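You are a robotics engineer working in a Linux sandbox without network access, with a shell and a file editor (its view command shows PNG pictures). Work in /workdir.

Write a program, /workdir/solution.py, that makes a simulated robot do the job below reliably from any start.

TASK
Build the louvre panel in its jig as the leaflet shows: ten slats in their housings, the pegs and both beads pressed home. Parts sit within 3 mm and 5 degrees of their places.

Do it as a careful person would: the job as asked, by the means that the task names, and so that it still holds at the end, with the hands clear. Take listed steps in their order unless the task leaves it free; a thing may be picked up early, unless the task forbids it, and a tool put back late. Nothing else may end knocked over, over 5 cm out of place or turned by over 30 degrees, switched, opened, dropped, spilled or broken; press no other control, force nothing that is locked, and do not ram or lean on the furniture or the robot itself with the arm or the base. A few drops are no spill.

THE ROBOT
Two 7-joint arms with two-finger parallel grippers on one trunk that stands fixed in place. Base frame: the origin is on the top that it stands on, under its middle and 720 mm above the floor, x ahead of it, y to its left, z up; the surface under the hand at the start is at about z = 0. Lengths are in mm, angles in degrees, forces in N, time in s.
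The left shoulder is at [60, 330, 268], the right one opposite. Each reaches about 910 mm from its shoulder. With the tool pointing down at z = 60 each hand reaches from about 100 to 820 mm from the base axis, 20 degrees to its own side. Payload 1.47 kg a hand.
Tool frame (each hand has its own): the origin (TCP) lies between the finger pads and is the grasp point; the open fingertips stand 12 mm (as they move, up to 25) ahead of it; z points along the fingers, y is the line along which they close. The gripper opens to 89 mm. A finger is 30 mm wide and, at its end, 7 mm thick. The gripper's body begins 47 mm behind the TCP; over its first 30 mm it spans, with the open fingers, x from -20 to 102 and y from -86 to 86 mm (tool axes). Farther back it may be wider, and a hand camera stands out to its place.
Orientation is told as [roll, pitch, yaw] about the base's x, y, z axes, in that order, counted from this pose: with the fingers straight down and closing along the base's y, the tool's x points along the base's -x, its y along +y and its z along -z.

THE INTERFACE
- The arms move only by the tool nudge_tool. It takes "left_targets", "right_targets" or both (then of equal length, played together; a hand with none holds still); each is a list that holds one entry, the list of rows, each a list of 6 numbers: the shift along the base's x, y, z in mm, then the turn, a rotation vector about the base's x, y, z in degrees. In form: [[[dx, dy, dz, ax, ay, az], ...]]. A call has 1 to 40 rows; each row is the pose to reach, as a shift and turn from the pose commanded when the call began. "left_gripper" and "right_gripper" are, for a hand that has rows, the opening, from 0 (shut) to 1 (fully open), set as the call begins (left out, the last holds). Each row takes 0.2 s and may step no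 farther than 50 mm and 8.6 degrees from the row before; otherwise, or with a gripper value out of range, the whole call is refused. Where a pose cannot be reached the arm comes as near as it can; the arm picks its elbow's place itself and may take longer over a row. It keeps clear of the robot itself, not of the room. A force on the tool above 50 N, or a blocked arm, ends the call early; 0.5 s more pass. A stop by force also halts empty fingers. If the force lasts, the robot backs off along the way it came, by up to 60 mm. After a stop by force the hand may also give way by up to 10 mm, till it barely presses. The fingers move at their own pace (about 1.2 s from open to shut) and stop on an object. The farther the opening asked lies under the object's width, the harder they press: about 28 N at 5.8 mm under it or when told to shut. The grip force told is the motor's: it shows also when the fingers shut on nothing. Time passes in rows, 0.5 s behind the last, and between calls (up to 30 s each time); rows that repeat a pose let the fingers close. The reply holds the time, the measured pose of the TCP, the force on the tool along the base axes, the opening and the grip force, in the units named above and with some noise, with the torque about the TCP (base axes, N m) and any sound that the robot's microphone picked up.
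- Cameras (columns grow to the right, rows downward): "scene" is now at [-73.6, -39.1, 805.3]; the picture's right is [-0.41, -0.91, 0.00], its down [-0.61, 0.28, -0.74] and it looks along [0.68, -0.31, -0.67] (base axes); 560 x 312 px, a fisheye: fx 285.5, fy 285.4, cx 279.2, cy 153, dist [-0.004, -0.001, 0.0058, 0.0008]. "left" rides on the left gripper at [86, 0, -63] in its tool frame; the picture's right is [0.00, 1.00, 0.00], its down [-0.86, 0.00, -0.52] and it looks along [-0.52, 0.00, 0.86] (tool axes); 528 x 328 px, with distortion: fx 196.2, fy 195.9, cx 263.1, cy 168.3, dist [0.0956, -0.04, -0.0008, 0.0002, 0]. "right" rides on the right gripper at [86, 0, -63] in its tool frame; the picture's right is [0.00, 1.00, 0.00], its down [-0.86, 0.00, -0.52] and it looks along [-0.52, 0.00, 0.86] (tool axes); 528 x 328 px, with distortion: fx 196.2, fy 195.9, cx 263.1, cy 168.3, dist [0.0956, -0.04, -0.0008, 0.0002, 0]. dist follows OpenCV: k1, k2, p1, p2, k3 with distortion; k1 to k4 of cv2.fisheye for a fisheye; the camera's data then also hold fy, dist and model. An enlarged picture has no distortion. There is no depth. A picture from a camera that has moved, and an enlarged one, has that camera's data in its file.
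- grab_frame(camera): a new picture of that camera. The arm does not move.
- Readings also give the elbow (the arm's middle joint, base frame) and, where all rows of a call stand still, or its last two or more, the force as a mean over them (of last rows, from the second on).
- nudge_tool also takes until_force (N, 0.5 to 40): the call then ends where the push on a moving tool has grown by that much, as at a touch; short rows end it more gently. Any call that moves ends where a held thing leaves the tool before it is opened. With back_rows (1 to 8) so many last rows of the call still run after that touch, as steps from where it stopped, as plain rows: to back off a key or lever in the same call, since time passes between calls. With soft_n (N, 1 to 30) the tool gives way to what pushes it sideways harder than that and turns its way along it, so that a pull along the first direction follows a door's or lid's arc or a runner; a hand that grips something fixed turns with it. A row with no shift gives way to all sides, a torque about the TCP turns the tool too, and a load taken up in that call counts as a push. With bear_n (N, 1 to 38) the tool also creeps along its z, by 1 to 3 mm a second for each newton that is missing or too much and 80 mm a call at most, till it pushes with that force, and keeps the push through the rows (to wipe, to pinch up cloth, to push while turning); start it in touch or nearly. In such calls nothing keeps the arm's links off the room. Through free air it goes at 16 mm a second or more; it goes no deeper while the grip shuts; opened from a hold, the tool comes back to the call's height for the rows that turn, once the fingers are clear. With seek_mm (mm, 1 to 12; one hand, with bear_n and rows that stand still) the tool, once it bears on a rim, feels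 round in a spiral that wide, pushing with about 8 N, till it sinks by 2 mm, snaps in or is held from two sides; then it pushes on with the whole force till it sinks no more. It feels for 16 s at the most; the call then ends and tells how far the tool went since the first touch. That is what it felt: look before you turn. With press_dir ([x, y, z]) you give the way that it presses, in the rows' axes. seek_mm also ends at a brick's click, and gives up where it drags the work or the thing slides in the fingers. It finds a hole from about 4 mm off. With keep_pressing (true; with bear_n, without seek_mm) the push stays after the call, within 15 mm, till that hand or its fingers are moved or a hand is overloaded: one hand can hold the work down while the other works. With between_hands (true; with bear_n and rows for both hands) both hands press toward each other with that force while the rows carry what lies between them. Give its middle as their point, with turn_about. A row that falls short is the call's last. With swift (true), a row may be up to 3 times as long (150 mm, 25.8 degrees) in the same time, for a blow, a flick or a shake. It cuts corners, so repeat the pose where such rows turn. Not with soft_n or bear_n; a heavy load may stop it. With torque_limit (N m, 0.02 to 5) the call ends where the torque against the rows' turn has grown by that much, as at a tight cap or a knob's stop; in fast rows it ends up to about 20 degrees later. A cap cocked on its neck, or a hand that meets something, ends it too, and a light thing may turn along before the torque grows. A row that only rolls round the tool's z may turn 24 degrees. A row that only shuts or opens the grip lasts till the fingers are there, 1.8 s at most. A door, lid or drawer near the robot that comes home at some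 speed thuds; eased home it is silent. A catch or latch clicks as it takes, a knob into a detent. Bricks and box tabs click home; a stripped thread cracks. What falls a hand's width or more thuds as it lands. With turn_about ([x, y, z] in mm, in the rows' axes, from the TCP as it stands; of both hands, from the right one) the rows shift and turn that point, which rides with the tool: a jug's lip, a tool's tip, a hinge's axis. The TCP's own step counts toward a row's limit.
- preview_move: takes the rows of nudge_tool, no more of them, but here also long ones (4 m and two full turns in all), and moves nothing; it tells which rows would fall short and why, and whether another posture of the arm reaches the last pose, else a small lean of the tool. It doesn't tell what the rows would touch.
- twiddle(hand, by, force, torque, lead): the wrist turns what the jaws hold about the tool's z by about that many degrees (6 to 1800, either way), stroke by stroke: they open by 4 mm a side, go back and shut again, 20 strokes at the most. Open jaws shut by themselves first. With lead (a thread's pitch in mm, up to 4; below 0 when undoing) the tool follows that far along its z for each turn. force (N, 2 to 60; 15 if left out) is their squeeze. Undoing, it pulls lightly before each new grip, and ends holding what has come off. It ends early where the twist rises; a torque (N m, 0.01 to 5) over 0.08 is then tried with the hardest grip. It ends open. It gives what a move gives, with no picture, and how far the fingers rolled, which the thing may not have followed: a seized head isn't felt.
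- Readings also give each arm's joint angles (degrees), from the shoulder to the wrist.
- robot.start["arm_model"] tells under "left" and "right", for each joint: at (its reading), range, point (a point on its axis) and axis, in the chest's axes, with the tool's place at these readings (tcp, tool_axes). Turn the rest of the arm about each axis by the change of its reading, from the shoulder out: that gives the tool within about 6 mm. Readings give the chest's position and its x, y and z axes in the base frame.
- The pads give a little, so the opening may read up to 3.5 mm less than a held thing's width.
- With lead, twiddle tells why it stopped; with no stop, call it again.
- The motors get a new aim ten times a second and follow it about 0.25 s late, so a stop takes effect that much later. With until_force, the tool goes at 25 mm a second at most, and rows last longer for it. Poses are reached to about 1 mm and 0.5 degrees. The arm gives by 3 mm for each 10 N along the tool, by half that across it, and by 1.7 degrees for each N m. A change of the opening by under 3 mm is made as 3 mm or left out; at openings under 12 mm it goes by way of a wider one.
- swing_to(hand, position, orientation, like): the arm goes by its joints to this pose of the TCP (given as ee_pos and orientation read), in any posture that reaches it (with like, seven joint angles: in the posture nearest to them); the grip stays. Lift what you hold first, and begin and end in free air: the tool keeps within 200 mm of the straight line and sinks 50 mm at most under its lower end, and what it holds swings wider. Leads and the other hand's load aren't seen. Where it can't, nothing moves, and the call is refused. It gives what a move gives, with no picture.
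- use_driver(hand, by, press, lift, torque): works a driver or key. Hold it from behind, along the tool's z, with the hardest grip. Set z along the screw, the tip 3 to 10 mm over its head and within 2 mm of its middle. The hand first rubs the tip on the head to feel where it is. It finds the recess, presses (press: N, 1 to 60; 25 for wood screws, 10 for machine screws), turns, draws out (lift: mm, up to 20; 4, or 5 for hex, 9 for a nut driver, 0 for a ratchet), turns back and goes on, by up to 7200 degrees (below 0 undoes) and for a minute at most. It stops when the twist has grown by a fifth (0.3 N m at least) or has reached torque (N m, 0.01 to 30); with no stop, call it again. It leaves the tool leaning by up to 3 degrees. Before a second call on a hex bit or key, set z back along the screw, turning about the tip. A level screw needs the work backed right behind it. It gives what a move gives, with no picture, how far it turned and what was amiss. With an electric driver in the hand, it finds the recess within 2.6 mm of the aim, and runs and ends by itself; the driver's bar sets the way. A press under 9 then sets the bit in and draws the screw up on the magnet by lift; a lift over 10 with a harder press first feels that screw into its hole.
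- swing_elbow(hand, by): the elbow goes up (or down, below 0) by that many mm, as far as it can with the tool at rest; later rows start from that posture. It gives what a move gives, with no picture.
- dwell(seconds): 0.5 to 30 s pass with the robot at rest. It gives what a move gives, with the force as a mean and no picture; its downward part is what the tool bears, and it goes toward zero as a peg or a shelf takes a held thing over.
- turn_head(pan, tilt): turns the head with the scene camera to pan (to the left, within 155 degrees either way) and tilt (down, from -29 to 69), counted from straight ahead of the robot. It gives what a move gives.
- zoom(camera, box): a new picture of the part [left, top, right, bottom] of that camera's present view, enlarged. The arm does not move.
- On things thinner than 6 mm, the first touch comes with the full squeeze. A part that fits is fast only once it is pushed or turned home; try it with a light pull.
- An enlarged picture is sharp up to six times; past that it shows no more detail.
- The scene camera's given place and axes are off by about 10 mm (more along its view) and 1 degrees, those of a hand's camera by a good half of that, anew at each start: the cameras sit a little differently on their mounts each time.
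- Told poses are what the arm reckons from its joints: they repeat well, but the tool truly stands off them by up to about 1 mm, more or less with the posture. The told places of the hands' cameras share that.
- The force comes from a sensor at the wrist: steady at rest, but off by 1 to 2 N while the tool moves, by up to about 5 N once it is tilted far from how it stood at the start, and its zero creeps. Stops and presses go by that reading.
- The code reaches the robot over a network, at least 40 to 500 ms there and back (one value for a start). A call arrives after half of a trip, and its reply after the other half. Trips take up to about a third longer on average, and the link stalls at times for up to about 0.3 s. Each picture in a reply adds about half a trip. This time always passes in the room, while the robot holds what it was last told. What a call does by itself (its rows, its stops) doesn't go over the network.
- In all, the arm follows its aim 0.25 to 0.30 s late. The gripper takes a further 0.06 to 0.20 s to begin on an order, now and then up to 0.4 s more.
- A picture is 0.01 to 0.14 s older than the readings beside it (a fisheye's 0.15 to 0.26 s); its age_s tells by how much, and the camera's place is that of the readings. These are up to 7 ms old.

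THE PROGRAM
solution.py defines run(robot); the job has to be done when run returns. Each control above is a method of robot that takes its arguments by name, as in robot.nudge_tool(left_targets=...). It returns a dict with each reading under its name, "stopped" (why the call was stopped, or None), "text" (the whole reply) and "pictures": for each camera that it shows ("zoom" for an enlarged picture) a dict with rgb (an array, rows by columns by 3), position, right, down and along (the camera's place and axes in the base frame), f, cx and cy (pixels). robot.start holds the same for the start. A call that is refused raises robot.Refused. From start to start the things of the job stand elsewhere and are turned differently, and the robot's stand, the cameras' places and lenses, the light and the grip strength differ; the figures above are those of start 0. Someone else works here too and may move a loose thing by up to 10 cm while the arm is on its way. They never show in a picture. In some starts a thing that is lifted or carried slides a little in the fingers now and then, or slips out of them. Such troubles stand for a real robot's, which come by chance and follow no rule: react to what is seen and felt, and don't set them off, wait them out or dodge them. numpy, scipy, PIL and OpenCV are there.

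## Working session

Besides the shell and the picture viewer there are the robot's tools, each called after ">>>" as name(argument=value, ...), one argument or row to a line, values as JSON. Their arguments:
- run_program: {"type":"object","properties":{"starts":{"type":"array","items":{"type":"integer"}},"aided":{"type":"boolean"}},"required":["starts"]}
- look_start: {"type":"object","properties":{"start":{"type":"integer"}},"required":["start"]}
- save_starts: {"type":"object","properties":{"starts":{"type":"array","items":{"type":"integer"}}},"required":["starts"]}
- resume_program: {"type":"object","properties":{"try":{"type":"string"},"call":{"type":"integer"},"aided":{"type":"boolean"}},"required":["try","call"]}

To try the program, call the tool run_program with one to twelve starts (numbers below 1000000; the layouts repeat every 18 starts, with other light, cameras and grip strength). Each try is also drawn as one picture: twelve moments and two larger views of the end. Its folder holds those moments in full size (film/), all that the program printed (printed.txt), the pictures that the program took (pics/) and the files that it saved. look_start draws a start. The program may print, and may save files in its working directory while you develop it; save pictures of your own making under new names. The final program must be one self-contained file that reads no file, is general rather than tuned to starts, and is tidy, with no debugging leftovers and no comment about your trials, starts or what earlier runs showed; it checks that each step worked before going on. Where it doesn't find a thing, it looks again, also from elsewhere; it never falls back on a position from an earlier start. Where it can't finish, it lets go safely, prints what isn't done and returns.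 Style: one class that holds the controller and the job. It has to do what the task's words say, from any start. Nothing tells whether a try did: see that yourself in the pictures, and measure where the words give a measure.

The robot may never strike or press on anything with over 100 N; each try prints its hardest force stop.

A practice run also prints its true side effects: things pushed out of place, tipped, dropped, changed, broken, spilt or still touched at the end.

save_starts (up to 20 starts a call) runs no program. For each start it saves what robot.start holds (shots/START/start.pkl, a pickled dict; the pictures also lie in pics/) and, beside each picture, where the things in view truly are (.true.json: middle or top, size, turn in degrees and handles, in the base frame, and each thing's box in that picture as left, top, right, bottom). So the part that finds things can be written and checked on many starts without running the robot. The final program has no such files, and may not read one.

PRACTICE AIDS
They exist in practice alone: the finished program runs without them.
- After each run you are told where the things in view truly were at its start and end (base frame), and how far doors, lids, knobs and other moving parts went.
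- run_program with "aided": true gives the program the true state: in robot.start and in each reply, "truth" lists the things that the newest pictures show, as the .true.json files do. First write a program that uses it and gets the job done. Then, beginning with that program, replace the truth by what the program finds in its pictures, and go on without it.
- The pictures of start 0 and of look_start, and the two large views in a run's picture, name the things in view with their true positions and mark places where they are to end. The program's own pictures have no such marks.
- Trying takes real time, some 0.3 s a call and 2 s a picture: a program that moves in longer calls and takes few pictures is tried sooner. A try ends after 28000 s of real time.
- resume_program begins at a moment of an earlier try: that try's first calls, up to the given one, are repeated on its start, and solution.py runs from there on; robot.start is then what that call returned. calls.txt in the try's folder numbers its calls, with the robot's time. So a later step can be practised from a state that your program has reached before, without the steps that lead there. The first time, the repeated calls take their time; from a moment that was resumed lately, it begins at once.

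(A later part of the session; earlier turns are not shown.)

```bash
cd /workdir && cat src/d_motion.py src/e_plan.py
```

```text
    # Moving

    def tool(self, hand):
        pose = frame(self.reading[hand + '_ee_pos'])
        pose[:3, :3] = Rotation.from_euler('xyz', self.reading[hand + '_orientation'], degrees=True).as_matrix()
        return pose @ DOWN

    def width(self, hand):
        return self.reading[hand + '_grip_width']

    def hand_boxes(self, hand):
        return self.tool(hand) @ gripper(self.width(hand))

    def call(self, control, **arguments):
        """Uses a control of the robot and keeps what the reply tells."""
        reply = getattr(self.robot, control)(**arguments)
        self.reading = {**self.reading, **reply}
        self.snaps += 'heard: snap' in reply['text']
        if self.hold:
            self.hold.part.pose = self.tool(self.hold.hand) @ inv(self.hold.pose)
        return reply

    def move(self, hand, *poses, step=40, rest=0, opening=None, **options):
        """Takes the tool through the poses; returns whether a touch ended the way.

        Rows count from the commanded pose, which no reply gives: it is reckoned along, and evened out with the
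        measured pose after each free move.
        """
        path = [self.aim[hand]]
        for pose in poses or path[:]:
            path += between(hand, path[-1], pose, step)
        path = path[1:] + path[-1:] * rest
        free = poses and not options
        if opening is not None:
            options[hand + '_gripper'] = float(opening / FULLY_OPEN)
        while path:
            start = self.aim[hand]
            rows = np.array([np.r_[pose[:3, 3] - start[:3, 3], turn_of(pose @ inv(start))] for pose in path[:40]])
            rows = rows[:20] if norm(rows[:, 3:], axis=1).max() > 165 else rows
            stopped = self.call('nudge_tool', **{hand + '_targets': [rows.tolist()]}, **options)['stopped'] or ''
            self.aim[hand], path, tool = path[len(rows) - 1], path[len(rows):], self.tool(hand)
            touched = "on the row's line" in stopped
            if touched:
                way = unit(rows[-1, :3])
                self.aim[hand], self.samples[hand] = frame(way * (way @ (tool - start)[:3, 3])) @ start, 1
            elif stopped or 'bear_n' in options:
                self.aim[hand], self.samples[hand] = tool, 0
            elif free and not path:
                self.samples[hand] = min(self.samples[hand] + 1, 8)
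                miss = inv(self.aim[hand]) @ tool
                share = 1 if norm(miss[:3, 3]) > 4 else 1 / self.samples[hand]
                self.aim[hand] = self.aim[hand] @ frame(share * miss[:3, 3], share * turn_of(miss))
            if self.hold and self.hold.hand == hand and ('left the tool' in stopped or self.width(hand) < self.hold.width / 2):
                part, self.hold = self.hold.part, None
                self.lose(part)
                raise RuntimeError(f'the {part.shape.name} slipped out of the fingers')
            if stopped and free:
                raise RuntimeError(f'the {hand} arm was stopped on its way')
            if stopped:
                return True
        return False

    def shift(self, hand, by, **options):
        return self.move(hand, frame(by) @ self.aim[hand], **options)

    def travel(self, hand, goal, opening=None):
        """Takes the tool to the goal along the lowest way that keeps it and its load clear of everything."""
        if not self.hold and goal is not PARKS[hand]:
            self.park(OTHER[hand])
        start, world = self.aim[hand], self.known()
        boxes = gripper(max(self.width(hand), opening or 0))
        if self.hold and self.hold.hand == hand:
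            form, world = self.hold.part.shape, self.known(self.hold.part)
            boxes = np.concatenate([boxes, inv(self.hold.pose) @ grown(form.boxes, form.half.max() / 12)])
        world = np.concatenate([solid(world), self.hand_boxes(OTHER[hand])])
        ways = []
        for level in min(start[2, 3], goal[2, 3]) + np.arange(0, 260, 15):
            ends = [frame(max(level - pose[2, 3], 0) * Z) @ pose for pose in (start, goal)]
            ways.append((min(gap(pose @ boxes, world) for pose in [ends[0], *between(hand, *ends, 20)]), ends))
            if ways[-1][0] > 15:
                break
        room, ends = max(ways, key=lambda way: way[0])
        if room < 0:
            raise RuntimeError(f'there is no free way for the {hand} hand')
        self.move(hand, *ends, goal, step=20 if self.hold else 35, opening=opening)
        if norm((self.tool(hand) - goal)[:3, 3]) > 10:
            raise RuntimeError(f'the {hand} hand fell short')
        if not self.hold:
            self.raise_elbow(hand)

    def raise_elbow(self, hand):
        """Brings a sunken elbow up again, unless that would turn the right shoulder's bulge towards the leaflet."""
        twist = self.reading[hand + '_joint angles'][2]
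        if abs(twist) > 28 and (hand == 'left' or twist > 0 or bearing(hand, self.aim[hand][:3, 3]) > 0):
            with suppress(self.robot.Refused):
                self.call('swing_elbow', hand=hand, by=40)
                self.aim[hand], self.samples[hand] = self.tool(hand), 1

    def park(self, hand):
        if norm((self.aim[hand] - PARKS[hand])[:3, 3]) > 20:
            self.travel(hand, PARKS[hand])

    def look_at(self, hand, point, height, yaw=0, zoom=()):
        """Views of the point from about that high above it, with the hand turned by yaw from its easiest posture."""
        out, world, options = unit((point - SHOULDERS[hand]) * (1, 1, 0)), solid(self.known()), []
        for lean, back, rise in product((0, 15, 30), range(0, 241, 30), range(0, 161, 40)):
            tool = backed(pointing(point - back * out, bearing(hand, point) + 180 + yaw, lean * np.cross(-Z, out)), height + rise)
            options.append((strain(hand, tool) + lean / 10 + (back + rise) / 15, tool))
        for cost, tool in sorted(options, key=lambda option: option[0]):
            if cost < np.inf and gap(tool @ gripper(FULLY_OPEN), world) > 15:
                self.travel(hand, tool, FULLY_OPEN)
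                return self.see(hand, *zoom)
        return []

    def look_down(self, x, y):
        """A wide view from high above this place."""
        self.travel(nearer((x, y)), pointing((x - 30, y, 300), lean=-25 * Y), FULLY_OPEN)
        return self.see(nearer((x, y)))

    # Planning

    def ways_to_pick(self, part):
        """The holds with which the part can be taken from where it lies, each as a chain of one with its cost."""
        form, world, chains = part.shape, solid(self.known(part)), []
        tools = part.pose @ np.array([g.pose for g in form.grips])
        for hand in OTHER:
            costs = np.where(leaning(tools) < 50, strain(hand, tools) + (leaning(tools) / 20) ** 2, np.inf)
            for g, tool, cost in zip(form.grips, tools, costs):
                if cost < np.inf:
                    shut = gap(tool @ gripper(g.width), world)
                    tight, opening = min((cramp(min(shut, gap(swept(tool, g.width + spare), world))) + extra, g.width + spare)
                                         for spare, extra in ((18, 0), (10, 2)))
                    hold = Record(hand=hand, part=part, pose=g.pose, width=g.width, opening=opening)
                    chains.append((cost + g.cost + tight, [hold]))
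        return [chain for chain in chains if chain[0] < np.inf]

    def way_to_seat(self, hold, seat, world, turns):
        """The cost of seating a part from this hold, the best of these turns in the seat and how short to let go."""
        tools = self.jig.pose @ seat.pose @ turns @ hold.pose
        way = self.jig.pose[:3, :3] @ seat.way
        costs = np.where(tools[:, :3, 2] @ way < -0.75, strain(hold.hand, tools), np.inf)
        options = [(np.inf, 0, 0)]
        for i in np.argsort(costs)[:6]:
            for extra, short in enumerate(seat.shorts if costs[i] < min(options)[0] else ()):
                boxes = np.concatenate([frame(short * way) @ tools[i] @ gripper(width) for width in (hold.width, seat.opening)])
                options.append((costs[i] + 2 * extra + cramp(gap(boxes, world)), i, short))
        cost, i, short = min(options)
        return cost, turns[i], short

    def way_to_meet(self, giver, taker):
        """The cost of passing a part from one hold to another, and the part's pose for that."""
        room = gap(swept(giver.pose, giver.width, [0]), swept(taker.pose, taker.width + 14, (0, 25)))
        if room > 2:
            room = min(room, gap(swept(giver.pose, giver.width + 14, (0, 25)), swept(taker.pose, taker.width, [0])))
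        if room <= 2:
            return np.inf, None
        across = unit((backed(giver.pose, 200) - backed(taker.pose, 200))[:3, 3]) * np.sign(SHOULDERS[giver.hand][1])
        ahead = unit(np.cross(across, 0.01 * (X + 2 * Y + 3 * Z) - giver.pose[:3, 2] - taker.pose[:3, 2]))
        middle = frame((giver.pose + taker.pose)[:3, 3] / 2)
        middle[:3, :3] = np.c_[ahead, across, np.cross(ahead, across)]
        poses = frame(self.jig.pose[0, 3] * X) @ MEETINGS @ inv(middle)
        costs = sum(strain(h.hand, poses @ h.pose) + (leaning(poses @ h.pose) / 50) ** 2 for h in (giver, taker))
        costs += strain(taker.hand, backed(poses @ taker.pose, 100)) / 2
        return costs.min() + cramp(room - 2), poses[costs.argmin()]

    def plan(self, part, seat):
        """The cheapest chain of holds from where the part is into the seat, with at most two changes of hands."""
        world, seating, best = solid(self.known(part)), {}, (np.inf, [])

        def to_seat(hold):
            key = hold.hand, id(hold.pose)
            if key not in seating:
                seating[key] = self.way_to_seat(hold, seat, world, part.shape.alike)[0]
            return seating[key]

        chains = [(0, [self.hold])] if self.hold else self.ways_to_pick(part)
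        for changes_left, breadth in ((2, 24), (1, 40), (0, 0)):
            best = min([best] + [(cost + to_seat(holds[-1]), holds) for cost, holds in chains], key=lambda chain: chain[0])
            chains = sorted((chain for chain in chains if chain[0] + 20 < best[0]), key=lambda chain: chain[0])
            longer = []
            for hand, g in product(OTHER, part.shape.grips):
                hold = Record(hand=OTHER[hand], part=part, pose=g.pose, width=g.width, opening=g.width + 14)
                givers = [chain for chain in chains if chain[1][-1].hand == hand][:breadth]
                if givers and (changes_left > 1 or to_seat(hold) < np.inf):
                    longer.append(min(((cost + 15 + g.cost + self.way_to_meet(holds[-1], hold)[0], holds + [hold])
                                       for cost, holds in givers), key=lambda chain: chain[0]))
            chains = [chain for chain in longer if chain[0] < np.inf]
        return best[1]
```

```bash
cd /workdir && cat src/f_job.py
```

```text
    # Finding

    def put_jig(self, pose):
        for thing in [self.jig, *self.bench]:
            thing.pose = pose

    def set_up(self):
        """Finds the jig, learns from it how each camera sits on its hand, and takes stock of the parts."""
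        for hand in OTHER:
            self.travel(hand, PARKS[hand], FULLY_OPEN)
        for x, y in product((500, 440, 560), (-130, 130, -330, 330)):
            views, found = self.look_down(x, y), Record(shape=LOADED_JIG, pose=None)
            if self.search(found, views, box((250, 750), (-700, 700), (14, 22))):
                if self.align([found], views, (10, 10, 10, 1, 1, 3), (6, 4, 2, 1, 0.5)) > self.FOUND:
                    self.put_jig(frame(found.pose[:3, 3] * (1, 1, 0), turn_of(found.pose) * Z))
                    if all(self.calibrate(hand) for hand in sorted(OTHER, key=lambda hand: hand != views[0].camera)):
                        self.parts = [Record(shape=form, pose=self.jig.pose @ pose, seat=None) for form, pose in SUPPLY]
                        self.take_stock()
                        return self.calibrate_head()
                    self.put_jig(None)
        raise RuntimeError('the jig was not found')

    def calibrate(self, hand):
        """Fits the hand camera's mount to views of the jig from several sides; returns whether that worked."""
        views = []
        for x, height, yaw in ((-40, 150, 80), (0, 190, 0), (-40, 150, -80), (-40, 260, 0)):
            views += self.look_at(hand, apply(self.jig.pose, x * X), height, yaw)
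        self.mount[hand] = np.eye(4)
        group = [self.jig, Record(shape=HINGE_STILE, pose=self.jig.pose @ HINGE_SEAT)]
        score = self.align(group, views, (20, 20, 0.01, 0.01, 0.01, 3), (10, 6, 4, 2, 1, 0.5, 0.5), mount=hand)
        self.put_jig(self.jig.pose)
        if score > self.FOUND:
            self.balance(views)
        return score > self.FOUND

    def calibrate_head(self):
        """Turns the head to the jig and fits its camera's mount to what it shows."""
        for hand in OTHER:
            self.park(hand)
        x, y, z = self.jig.pose[:3, 3] - self.overview['position']
        self.call('turn_head', pan=np.degrees(np.arctan2(y, x)), tilt=np.degrees(np.arctan2(-z, np.hypot(x, y))))
        self.overview = self.call('grab_frame', camera='scene')['pictures']['scene']
        views, group, results = self.see_from_head(self.jig.pose[:3, 3]), [self.jig, *self.parts], []
        for x, y in product(range(-42, 43, 6), repeat=2):
            self.mount['scene'] = frame((x, y, 0))
            results.append((self.agreement(group[:3], views, 3), self.mount['scene']))
        self.mount['scene'] = max(results, key=lambda result: result[0])[1]
        self.align(group[:3], views, (0,) * 6, (4, 3, 2, 1, 0.7), mount='scene')
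        self.balance(views)

    def take_stock(self):
        """Looks over the whole table, measures the loose parts and searches for those that aren't where expected."""
        places = apply(self.jig.pose, [(-20, 380, 0), (40, 250, 0), (-20, 40, 0), (40, -130, 0), (-20, -300, 0), (40, -430, 0)])
        views = [view for x, y, _ in places for view in self.look_down(x, y)]
        for part in self.loose():
            if part.pose is not None and self.align([part], views, LYING, (2, 1, 0.5)) < self.SEEN:
                self.lose(part)
        hopeless = set()
        for part in self.loose():
            if part.pose is None and part.shape.name not in hopeless and not self.track_down(part, views, self.jig.pose @ TABLE):
                hopeless.add(part.shape.name)

    def track_down(self, part, views, region):
        """Searches the views for a lost part and looks closely at what turns up; returns whether it is found."""
        form = part.shape
        places = [pose for other, pose in SUPPLY + [(seat.shape, seat.pose) for seat in SEATS] if other is form]
        twins = [thing.pose for thing in self.known() if thing.shape is form]
        hints = [pose for pose in [part.last, *(self.jig.pose @ places)] if not among(form, pose, twins, 15, 30)]
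        for _ in range(3):
            if self.search(part, views, region, hints, part.phantoms) < self.SEEN:
                break
            seen, point = part.pose, part.pose[:3, 3]
            close = [view for yaw in (-70, 70) for view in self.look_over(nearer(point), part, yaw)]
            if self.refit(part, close, (3,) * 6, self.slid(part)) > self.FOUND:
                return True
            part.phantoms.append(seen)
        part.pose = None
        return False

    def find(self, part):
        """Looks for a lost part: round its last place, then over the whole table, then closely from place to place."""
        part.sought = True
        grid = apply(self.jig.pose, [(x, y, 20) for y in range(-450, 451, 180) for x in (-90, 110)])
        last = part.last[:3, 3] * (1, 1, 0) + 20 * Z
        for point in [last, None, *grid[np.argsort(norm(grid - last, axis=1))]]:
            if point is None:
                self.take_stock()
            else:
                height = 130 + part.shape.half.max() / 2
                views = [view for yaw in (-80, 0, 80) for view in self.look_at(nearer(point), point, height, yaw)]
                self.track_down(part, views, frame(point * (1, 1, 0)) @ box((-300, 300), (-300, 300), (-5, 100)))
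            if part.pose is not None:
                return
        print(f'A {part.shape.name} is nowhere to be seen.')

    def track_frame(self, views, point):
        """Fits the jig with what is built into it to the views."""
        group = [self.jig] + [part for part in self.parts if part.seat]
        score = self.align(group, views, (2, 2, 0.01, 0.01, 0.01, 0.4), (2, 1, 0.5), frame(point))
        self.put_jig(self.jig.pose)
        return score

    def track_load(self):
        """Measures how the held part sits in the fingers; returns the views of that hand.

        A hand sees its slat edge on, so whether that has swung or sunk is judged from the head.
        """
        part, hand = self.hold.part, self.hold.hand
        views, above = self.see(hand, *self.closely(part)), self.see_from_head(part.pose[:3, 3]) if part.shape is SLAT else []
        pads, before = self.tool(hand) @ frame(18 * Z), part.pose
        spread = 1 + part.shape.half.max() / 60, 0.3, 1.5, 0.3, 4, 0.3
        score = self.refit(part, views + above, spread, pads @ IN_FINGERS @ inv(pads) @ before, pads)
        if above:
            if self.agreement([part], above) < self.SEEN or same(SLAT, part.pose, before, 3, 2.5):
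                part.pose = before
            score = self.align([part], views, (1.5, 0.3, 0, 0.3, 0, 0.3), (1.5, 0.7), pads)
        self.hold.pose = inv(part.pose) @ self.tool(hand)
        if score < self.SEEN:
            raise RuntimeError(f'the {part.shape.name} does not sit in the fingers as it should')
        return views

    def closely(self, part):
        """The points of a part that call for an enlarged picture."""
        return [part.pose[:3, 3]] if part.shape is PEG else []

    def look_over(self, hand, part, yaw=0):
        """Views from just so high that they show the whole part."""
        return self.look_at(hand, part.pose[:3, 3], 80 + part.shape.half.max() / 2, yaw, self.closely(part))

    def slid(self, part):
        """Poses that a lying part may have slid to while it still looks much the same."""
        return SIDEWAYS @ part.pose if part.shape is PEG else part.pose @ LENGTHWISE

    # Handling

    def close_on(self, hold):
        """Shuts the fingers and checks that they have the part."""
        self.move(hold.hand, opening=0)
        if abs(self.width(hold.hand) - hold.width) > 3:
            self.move(hold.hand, opening=hold.opening)
            self.move(hold.hand, backed(self.aim[hold.hand], 50), step=10)
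            return False
        return True

    def pick(self, hold):
        """Takes a lying part, unless the close views show that it needs another plan."""
        hand, part, planned, views = hold.hand, hold.part, hold.part.pose, []
        for distance in (110, 45):
            self.travel(hand, backed(part.pose @ hold.pose, distance), hold.opening)
            newest = self.see(hand, *self.closely(part))
            views += newest
            self.refit(part, views, LYING, self.slid(part))
            if self.agreement([part], newest) < self.SEEN:
                self.lose(part)
                raise RuntimeError(f'the {part.shape.name} is not where it was')
            if not same(part.shape, part.pose, planned, 8, 10):
                return
        goal, world = part.pose @ hold.pose, solid(self.known(part))
        self.move(hand, backed(goal, 35), step=10)
        grounded = gap(goal @ gripper(hold.width), world) < 2
        if self.move(hand, backed(goal, -2 * grounded), step=2.5, until_force=4):
            if (inv(goal) @ self.tool(hand))[2, 3] < -3:
                self.lose(part)
                raise RuntimeError(f'the fingers met something above the {part.shape.name}')
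            self.move(hand, backed(self.aim[hand], 0.7))
        if not self.close_on(hold):
            self.lose(part)
            raise RuntimeError(f'the fingers missed the {part.shape.name}')
        self.hold = Record(**{**vars(hold), 'pose': hold.pose @ frame((inv(goal) @ self.tool(hand))[2, 3] * Z)})
        self.shift(hand, (52 if part.shape is PEG else 36) * (-goal[:3, 2] if part.shape is SLAT else Z), step=9)
        if part.shape is not SLAT:
            self.track_load()

    def hand_over(self, taker):
        """Passes the held part to the other hand."""
        giver, part, hand = self.hold, self.hold.part, taker.hand
        pose, world = self.way_to_meet(giver, taker)[1], solid(self.known(part))
        boxes = np.concatenate([part.shape.boxes, swept(giver.pose, giver.width, [0]), swept(taker.pose, taker.opening, (0, 100))])
        while gap(pose @ boxes, world) < 18:
            pose = frame(10 * Z) @ pose
        self.travel(giver.hand, pose @ giver.pose)
        self.track_load()
        if self.way_to_meet(giver, taker)[0] == np.inf:
            return
        self.travel(hand, backed(part.pose @ taker.pose, 100), taker.opening)
        self.move(hand, backed(part.pose @ taker.pose, 40), step=10)
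        views, tool = self.see(hand, *self.closely(part)), self.tool(hand)
        score = self.refit(part, views, (2, 2, 2, 1, 1, 1), tool @ SIDEWAYS @ inv(tool) @ part.pose)
        goal = part.pose @ taker.pose
        self.move(hand, backed(goal, 40))
        reached = score > self.SEEN and not self.move(hand, goal, step=2.5, until_force=4)
        if not (reached and self.close_on(taker)):
            self.move(hand, backed(goal, 100), step=15)
            self.park(hand)
            raise RuntimeError(f'the {hand} hand could not take the {part.shape.name} over')
        self.hold = taker
        self.move(giver.hand, opening=giver.width + 14)
        self.move(giver.hand, backed(self.aim[giver.hand], 100), step=12)
        self.park(giver.hand)
        self.track_load()

    def release(self, opening, way):
        """Lets go of the held part and draws the hand back."""
        hand, self.hold = self.hold.hand, None
        self.move(hand, opening=opening)
        self.shift(hand, 55 * way, step=10)

    def lay_down(self):
        """Puts the held part on the nearest free spot of the board."""
        hold, form, world = self.hold, self.hold.part.shape, solid(self.known(self.hold.part))
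        boxes = np.concatenate([form.boxes, hold.pose @ gripper(hold.width + 14)])
        shut = any(part.seat and part.shape is SLAT for part in self.parts)
        options = []
        for x, y, yaw in product(range(-120, 181, 20), range(-420, 421, 30), (90, 180, 270)):
            pose = self.jig.pose @ frame((x, y, 0)) @ pointing(0 * Z, yaw) @ frame(turn=-turn_of(hold.pose))
            pose = frame((18 - extent(pose @ boxes)[0, 2]) * Z) @ pose
            over = abs(extent(inv(self.jig.pose @ BOARD.boxes[0]) @ pose @ form.boxes)[:, :2]).max() > 1
            cost = 80 * over + 50 * (shut and abs(x) < 130 and abs(y) < 220) + norm((pose - hold.part.pose)[:3, 3]) / 50
            room = gap(pose @ boxes, np.delete(world, np.nonzero(world[:, 2, 3] < 10), 0))
            options.append((cost + strain(hold.hand, pose @ hold.pose) - 5 * min(room, 12), pose @ hold.pose))
        self.travel(hold.hand, frame(45 * Z) @ min(options, key=lambda option: option[0])[1])
        self.shift(hold.hand, -55 * Z, step=2.5, until_force=3)
        self.release(hold.width + 14, Z)
        self.lose(hold.part)

    def insert(self, seat):
        """Lines the held part up over its seat, feels it in and lets go."""
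        hold, part, hand = self.hold, self.hold.part, self.hold.hand
        way = self.jig.pose[:3, :3] @ seat.way
        _, turn, short = self.way_to_seat(hold, seat, solid(self.known(part)), part.shape.alike)

        def tool_at(distance):
            return frame(distance * way) @ self.jig.pose @ seat.pose @ turn @ hold.pose

        def remaining():
            return (self.tool(hand) - tool_at(short))[:3, 3] @ way

        self.travel(hand, tool_at(seat.hover + 20))
        for distance in (seat.hover + 20, seat.hover):
            self.move(hand, tool_at(distance), step=7)
            if self.track_frame(self.track_load(), tool_at(0)[:3, 3]) < self.SEEN:
                raise RuntimeError('the frame is not where it was')
            cost, _, short = self.way_to_seat(hold, seat, solid(self.known(part)), turn[None])
            if cost == np.inf:
                return
        self.move(hand, tool_at(seat.hover))
        self.move(hand, tool_at(short - 2), step=2, until_force=5)
        if remaining() > 2.5:
            self.move(hand, rest=10, bear_n=10, seek_mm=3, press_dir=(-way).tolist())
            if remaining() < 4 and not seat.snap:
                self.move(hand, tool_at(short + 0.5), step=1, until_force=4)
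        if remaining() > 4:
            self.shift(hand, (seat.hover + 30) * way, step=7)
            raise RuntimeError('it does not go in')
        self.release(seat.opening, way)
        self.check_seat(part, seat, hand)

    def proud(self, part, seat):
        """How far the part stands out of the seat; infinite if it hasn't entered it."""
        home, way = self.jig.pose @ seat.pose, self.jig.pose[:3, :3] @ seat.way
        out = (part.pose - home)[:3, 3] @ way
        entered = out < seat.play and same(part.shape, frame(-out * way) @ part.pose, home, 3, 10 if seat.play > 10 else 3)
        return out if entered else np.inf

    def check_seat(self, part, seat, hand):
        """Measures a part that should be in the seat."""
        views, axes = self.look_over(hand, part), frame(seat.pose[:3, 3], upright(seat.way))
        self.track_frame(views, part.pose[:3, 3])
        starts = self.jig.pose @ axes @ IN_SEAT @ inv(axes) @ seat.pose
        if self.refit(part, views, (1, 1, 4, 1, 1, 1), starts, self.jig.pose @ axes) < self.SEEN:
            self.lose(part)
            raise RuntimeError(f'the {part.shape.name} is not in its place')

    def press(self, part, seat, force):
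        """Presses on the part's middle with shut fingers; returns the hand that did it."""
        way = self.jig.pose[:3, :3] @ seat.way
        top = part.pose[:3, 3] + way * (21 if part.shape is PEG else part.shape.half[2])
        tools = [(hand, backed(pointing(top, yaw, upright(way)), tip_reach(0))) for hand in OTHER
                 for yaw in ((0, 180) if part.shape is SLAT else (90, 180, 270))]
        hand, tool = min(tools, key=lambda option: strain(*option) + norm(self.aim[option[0]][:3, 3] - top) / 100)
        self.travel(hand, backed(tool, 40), 0)
        self.move(hand, backed(tool, 12), step=10)
        if self.move(hand, backed(tool, -self.proud(part, seat) - 4), step=2, until_force=3):
            self.move(hand, rest=20, bear_n=force, soft_n=2)
        self.shift(hand, 75 * way, step=15)
        return hand

    def drive_home(self, part, seat):
        """Finishes a part that has entered its seat."""
        if seat.snap:
            snaps = self.snaps
            hand = self.press(part, seat, seat.snap)
            if self.snaps == snaps:
                self.check_seat(part, seat, hand)
                raise RuntimeError('it did not snap in')
        elif self.proud(part, seat) > 2:
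            self.check_seat(part, seat, self.press(part, seat, 6))
            if self.proud(part, seat) > 2:
                raise RuntimeError('it is not home')
        part.pose, part.seat = self.jig.pose @ seat.pose, seat

    # The job

    def advance(self, seat):
        """Takes the next step towards filling the seat."""
        if self.hold:
            holds = self.plan(self.hold.part, seat)
            if not holds:
                return self.lay_down()
            return self.hand_over(holds[1]) if len(holds) > 1 else self.insert(seat)
        parts = self.loose(seat.shape)
        for part in parts:
            if part.pose is None and not part.sought:
                return self.find(part)
        parts = [part for part in parts if part.pose is not None]
        for part in parts:
            if self.proud(part, seat) < np.inf:
                return self.drive_home(part, seat)
        home = self.jig.pose @ seat.pose
        for part in sorted(parts, key=lambda part: norm((part.pose - home)[:3, 3]) - 20 * part.pose[2, 3]):
            if part.shape is PEG:
                part.pose = along(apply(part.pose, [[0 * X, X + 1e-3 * Y]]))[0]
            holds = self.plan(part, seat)
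            if holds:
                return self.pick(holds[0])
        for part in self.loose(seat.shape):
            part.sought = False
            if part.pose is not None:
                self.lose(part)
        raise RuntimeError(f'no {seat.shape.name} can be taken')

    def fill(self, seat):
        """Works on the seat till it is filled or too much has gone wrong; returns whether it is filled."""
        troubles = 0
        for _ in range(40):
            if self.filled(seat) or troubles == 9:
                break
            try:
                self.advance(seat)
            except (RuntimeError, self.robot.Refused) as trouble:
                print(f'{seat.name}: {trouble}')
                troubles += 1
                if self.hold and troubles % 3 == 0:
                    with suppress(RuntimeError, self.robot.Refused):
                        self.lay_down()
        return self.filled(seat)

    def inspect(self, seats):
        """Looks the seats over once more; a part that isn't seen at home there counts as loose again."""
        points = apply(self.jig.pose, [(0, -110, 30), (0, 110, 30)])
        views = [view for point in points for view in self.look_at(nearer(self.jig.pose[:3, 3]), point, 190)]
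        self.track_frame(views, self.jig.pose[:3, 3])
        for part, seat in [(part, seat) for part in self.parts for seat in seats if part.seat is seat]:
            home = part.pose
            if self.align([part], views, (1,) * 6, (1.5, 0.7)) > self.SEEN and same(part.shape, part.pose, home, 2, 4):
                part.pose = home
            else:
                part.pose, part.seat = home, None
                with suppress(RuntimeError):
                    self.check_seat(part, seat, nearer(home[:3, 3]))

    def complete(self, seats):
        """Fills the seats in their order and checks them; returns whether they all hold their parts."""
        if not all(self.fill(seat) for seat in seats):
            return False
        self.inspect(seats)
        return all(self.fill(seat) for seat in seats)

    def build(self):
        try:
            self.set_up()
            all(self.complete(seats) for seats in (SEATS[:4], SEATS[4:8], SEATS[8:18], SEATS[18:]))
        except (RuntimeError, self.robot.Refused) as trouble:
            print(f'Stopped: {trouble}')
        with suppress(RuntimeError, self.robot.Refused):
            if self.hold:
                self.lay_down()
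            for hand in OTHER:
                self.park(hand)
        missing = [seat.name for seat in SEATS if not self.filled(seat)]
        print('Not done: ' + ', '.join(missing) if missing else 'The panel is built.')


def run(robot):
    Louvre(robot).build()
```

```bash
cd /workdir && cat dev/z_log.py dev/h.py dev/v1.py dev/v2.py dev/edit.py dev/mont.py; ls runs/026_start0 runs/026_start0/film; wc runs/026_*/log.txt
```

```text
# ---- development only ----
import sys, time, functools, traceback, pickle
np.set_printoptions(precision=1, suppress=True, linewidth=220)
_depth = [0]
def _six(T): return np.r_[T[:3, 3], turn_of(T)]
def _say(*a): print(' ' * _depth[0] + ' '.join(str(x) for x in a), file=_LOG)
def _true(self, part):
    ts = [t for t in getattr(self, '_truth', []) if part.shape.name.split()[-1] in t['name'] and (('hinge' in t['name']) == ('hinge' in part.shape.name))]
    if not ts or part.pose is None: return ''
    t = min(ts, key=lambda t: norm(np.array(t['centre']) - part.pose[:3, 3]))
    return 'err %s yaw %s tilt %s' % (part.pose[:3, 3] - t['centre'], t.get('yaw'), t.get('tilt'))
def _desc(x):
    if isinstance(x, Record):
        if hasattr(x, 'hand') and hasattr(x, 'part'): return '%s grip %s w%.0f o%.0f of %s' % (x.hand, _six(x.pose @ DOWN), x.width, x.opening, _desc(x.part))
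        if hasattr(x, 'hover'): return x.name
        if hasattr(x, 'shape'): return '%s@%s' % (x.shape.name, None if x.pose is None else _six(x.pose))
        return '.'
    if isinstance(x, list): return '[%d]' % len(x)
    if isinstance(x, np.ndarray): return str(_six(x)) if x.shape == (4, 4) else (str(x) if x.size < 7 else '..')
    if isinstance(x, float): return '%.2f' % x
    return str(x)
def _wrap(name, before=True, after=None):
    f = getattr(Louvre, name)
    @functools.wraps(f)
    def g(self, *a, **k):
        if before: _say('>', name, *map(_desc, a), 't=%.0f' % self.reading['clock'])
        _depth[0] += 1; t0 = time.process_time()
        try: r = f(self, *a, **k)
        except RuntimeError as e:
            if before: _say('!!', name, e)
            raise
        finally: _depth[0] -= 1
        if after: after(self, r, time.process_time() - t0, *a, **k)
        return r
    setattr(Louvre, name, g)
for _n in ('pick', 'hand_over', 'insert', 'lay_down', 'press', 'find', 'fill'): _wrap(_n)
_wrap('calibrate', True, lambda s, r, t, h: _say('mount', r, _six(s.mount[h]), 'jig', _six(s.jig.pose), 'cast', s.cast[h] * 100))
_wrap('calibrate_head', False, lambda s, r, t: _say('head', _six(s.mount['scene']), s.cast['scene'] * 100, '%.1fs' % t))
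_wrap('search', False, lambda s, r, t, p, v, *a: _say('search %.2f' % r, _desc(p), _true(s, p) if p.shape is not LOADED_JIG else '', '%.1fs' % t))
_wrap('refit', False, lambda s, r, t, p, v, *a: _say('refit %.2f last %.2f' % (r, s.agreement([p], v[-1:])), _desc(p), _true(s, p), '#%d' % s._calls))
_wrap('track_load', False, lambda s, r, t: _say(' held', _six(s.hold.pose @ DOWN)))
_wrap('track_frame', False, lambda s, r, t, *a: _say('frame %.2f' % r, np.round(_six(s.jig.pose)[[0, 1, 5]], 2).tolist()))
_wrap('take_stock', True, lambda s, r, t: _say('stock missing', [p.shape.name for p in s.loose() if p.pose is None], '%.1fs' % t))
_wrap('inspect', True, lambda s, r, t, seats: _say('unfilled', [x.name for x in seats if not s.filled(x)]))
_wrap('plan', False, lambda s, r, t, p, seat: (len(r) != 1 or t > 2) and _say('plan', _desc(p), '%.1fs' % t, *['\n      %s %s w%.0f' % (h.hand, _six(h.pose @ DOWN), h.width) for h in r]))
_wrap('check_seat', False, lambda s, r, t, p, seat, h: _say('proud %.1f' % s.proud(p, seat)))
def _called(s, r, t, control, **k):
    s._calls = getattr(s, '_calls', 0) + 1
    if r.get('truth') is not None and control == 'grab_frame': s._truth = r['truth']
    if control == 'nudge_tool':
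        h = 'left' if 'left_targets' in k else 'right'
        J = np.round(r[h + '_joint angles']).astype(int)
        extra = [l for l in r['text'].split('\n') if not l.startswith(('left', 'right', 'chest', 'head', 'clock', 'stopped'))]
        opts = {a: b for a, b in k.items() if a in ('until_force', 'bear_n', 'seek_mm')}
        if opts or r['stopped'] or extra or J[1] > 49 or J[5] < 12 or abs(J[6]) > 165 or k.get(h + '_gripper') == 0:
            _say('.', '#%d' % s._calls, h[0], opts or '', r[h + '_ee_pos'], 'F', r[h + '_contact_force'], 'w', r[h + '_grip_width'], 'J', J.tolist(),
                 (r['stopped'] or '').replace('stopped in ', '').replace('the force on the tool changed by as much as was asked', 'TOUCH')[:70], extra or '')
_wrap('call', False, _called)
_pics = [0]
def _made(s, r, t, *a): r.index = _pics[0]; _pics[0] += 1
_wrap('make_view', False, _made)
_FORMS = [HINGE_STILE, STILE, RAIL, SLAT, BEAD, PEG]
def _dumping(name):
    f = getattr(Louvre, name)
    def g(self, part, views, *a, **k):
        if self.parts and any(part is p for p in self.parts):
            with open('dump.pkl', 'ab') as out:
                pickle.dump(dict(name=name, call=self._calls, mount=self.mount, cast=self.cast, jig=self.jig.pose, part=[p is part for p in self.parts].index(True),
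                                 parts=[(p.pose, p.seat and p.seat.name) for p in self.parts], views=[(v.camera, v.index, v.gripper.astype(np.float32)) for v in views],
                                 args=a[:1], pose=part.pose, truth=getattr(self, '_truth', None), held=bool(self.hold)), out)
        return f(self, part, views, *a, **k)
    setattr(Louvre, name, g)
_dumping('search'); _dumping('refit')
def run(robot):
    global _LOG
    _LOG = open('log.txt', 'w', buffering=1)
    L = Louvre(robot)
    try: _main(L)
    except Exception:
        traceback.print_exc(file=_LOG); print(traceback.format_exc()[-600:])
    _say('END t=%.0f calls %d cpu %.0f' % (L.reading['clock'], L._calls, time.process_time()))
def _main(L): L.build()
import sys,os,glob,json,pickle,time
import numpy as np
from PIL import Image
np.set_printoptions(precision=2,suppress=True,linewidth=200)
src=''.join(open(f).read() for f in sorted(glob.glob('/workdir/src/[a-y]_*.py')))
open('/tmp/lv.py','w').write(src); sys.path.insert(0,'/tmp')
from lv import *
CAM=np.eye(4); CAM[:3,:3]=np.array([[0,1,0],[-.856,0,-.517],[-.517,0,.856]]).T; CAM[:3,3]=[86,0,-63]
def loadpic(f):
    d=json.load(open(f[:-4]+'.json')); d={k:(np.array(v) if isinstance(v,list) else v) for k,v in d.items()}
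    d['rgb']=np.array(Image.open(f).convert('RGB')); return d
def loadview(L,f,hand=None,opening=88.8):
    p=loadpic(f); T=frame(p['position']); T[:3,:3]=np.c_[p['right'],p['down'],p['along']]
    v=L.make_view(hand or ('left' if 'left' in os.path.basename(f) else 'right'),p,T@inv(CAM),opening); v.file=f; return v
def overlay(L,view,things,scale=2,crop=None,colors=((255,0,255),(0,0,255),(255,0,0),(0,200,0))):
    im=cv2.resize(view.image.clip(0,255).astype(np.uint8),None,fx=scale,fy=scale,interpolation=cv2.INTER_CUBIC)
    al=[]
    for i,(t,e) in enumerate(zip(things,L.visible(things,view))):
        if not len(e): continue
        P=apply(t.pose,e[:,0]); W=e[:,1]@t.pose[:3,:3].T
        a=(L.project(view,P-W*.7)[0]+.5)*scale-.5; b=(L.project(view,P+W*.7)[0]+.5)*scale-.5; al.append(a)
        for p,q in zip(a,b): cv2.line(im,tuple((p*16).astype(int)),tuple((q*16).astype(int)),colors[i%len(colors)],1,cv2.LINE_AA,4)
    if crop is not None and al:
        al=np.concatenate(al); lo=np.maximum(al.min(0)-crop,0).astype(int); hi=(al.max(0)+crop).astype(int); im=im[lo[1]:hi[1],lo[0]:hi[0]]
    return im
def sheet(ims,out,W=1600):
    rows=[];cur=[];w=0
    for im in ims:
        if im.shape[1]>W: im=cv2.resize(im,None,fx=W/im.shape[1],fy=W/im.shape[1],interpolation=cv2.INTER_AREA)
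        if w+im.shape[1]>W: rows.append(cur);cur=[];w=0
        cur.append(im);w+=im.shape[1]+2
    rows.append(cur); H=sum(max(i.shape[0] for i in r)+2 for r in rows); S=np.zeros((H,W,3),np.uint8); y=0
    for r in rows:
        x=0
        for im in r: S[y:y+im.shape[0],x:x+im.shape[1]]=im[:,:W-x]; x+=im.shape[1]+2
        y+=max(i.shape[0] for i in r)+2
    Image.fromarray(S).save(out)
def six(T): return np.r_[T[:3,3],turn_of(T)]
def nominalF(start):
    k=start%18; return np.array([497,-127,0.])+{4:[0,-100,0],17:[0,-100,0],14:[0,-50,0],10:[-50,250,0]}.get(k,[0,0,0])

def dumps(run):
    out=[]
    with open(run+'/dump.pkl','rb') as f:
        while True:
            try: out.append(pickle.load(f))
            except EOFError: return out
def restore(run,d):
    class R: start=pickle.load(open('/workdir/shots/1/start.pkl','rb'))
    L=Louvre(R); L.put_jig(d['jig']); L.mount=d['mount']; L.cast=d['cast']
    L.parts=[Record(shape=f,pose=p,seat=next((s for s in SEATS if s.name==n),None)) for (f,_),(p,n) in zip(SUPPLY,d['parts'])]
    fs=sorted((f for f in glob.glob(run+'/pics/*.png') if not os.path.basename(f).startswith('000_')),key=lambda f:int(os.path.basename(f).split('_')[0]))
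    vs=[]
    for h,i,g in d['views']:
        v=L.make_view(h,loadpic(fs[i])); v.gripper=g.astype(float); v.file=fs[i]; vs.append(v)
    return L,L.parts[d['part']],vs
from h import *
run=sys.argv[1]; D=dumps(run); ims=[]
for c in map(int,sys.argv[2:]):
    d=next(d for d in D if d['call']==c); L,p,vs=restore(run,d); v=vs[-1]
    s=L.project(v,p.pose[:3,3])[0].astype(int); r=130 if 'zoom' in v.file else 50
    x,y=np.clip(s-r,0,np.array(v.image.shape[1::-1])-2*r); k=130/r
    raw=cv2.resize(v.image.clip(0,255).astype(np.uint8),None,fx=k,fy=k,interpolation=cv2.INTER_CUBIC); ov=overlay(L,v,[p],k)
    x,y=int(x*k),int(y*k); im=np.hstack([raw[y:y+260,x:x+260],ov[y:y+260,x:x+260]]).copy(); cv2.putText(im,str(c),(2,14),0,.5,(0,0,255),1); ims.append(im)
sheet(ims,'pics/v1.png',1570)
from h import *
run=sys.argv[1]; D=dumps(run); ims=[]
for c in map(int,sys.argv[2:]):
    d=[d for d in D if d['call']==c][-1]; L,p,vs=restore(run,d); v=vs[-1]
    im=overlay(L,v,[p],1.1); cv2.putText(im,str(c),(2,14),0,.5,(0,0,255),1); ims.append(im)
sheet(ims,'pics/v1.png',1570)
def edit(path, *pairs):
    s=open(path).read()
    for a,b in pairs:
        assert s.count(a)==1,(path,a,s.count(a))
        s=s.replace(a,b)
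    open(path,'w').write(s)
import sys,glob
from PIL import Image, ImageDraw
def mont(fs,out,cols=3,scale=1.0,label=True):
    ims=[Image.open(f).convert('RGB') for f in fs]
    w=int(max(i.width for i in ims)*scale); h=int(max(i.height for i in ims)*scale)
    rows=(len(ims)+cols-1)//cols
    W=Image.new('RGB',(w*cols,h*rows))
    for i,(f,im) in enumerate(zip(fs,ims)):
        im=im.resize((int(im.width*scale),int(im.height*scale)),Image.LANCZOS)
        if label: ImageDraw.Draw(im).text((3,3),f.split('/')[-1],fill=(255,0,255))
        W.paste(im,((i%cols)*w,(i//cols)*h))
    W.save(out)
if __name__=='__main__':
    mont(sys.argv[4:],sys.argv[1],int(sys.argv[2]),float(sys.argv[3]))
runs/026_start0:
calls.txt
dump.pkl
film
film.png
log.txt
pics
printed.txt
solution.py

runs/026_start0/film:
00_0s.png
01_28s.png
02_70s.png
03_117s.png
04_182s.png
05_240s.png
06_344s.png
07_430s.png
08_598s.png
09_744s.png
10_974s.png
11_1032s.png
   370   5668  30752 runs/026_start0/log.txt
   750  11366  61557 runs/026_start1/log.txt
   652   9617  51678 runs/026_start10/log.txt
   517   7420  40284 runs/026_start16/log.txt
  2289  34071 184271 total
```

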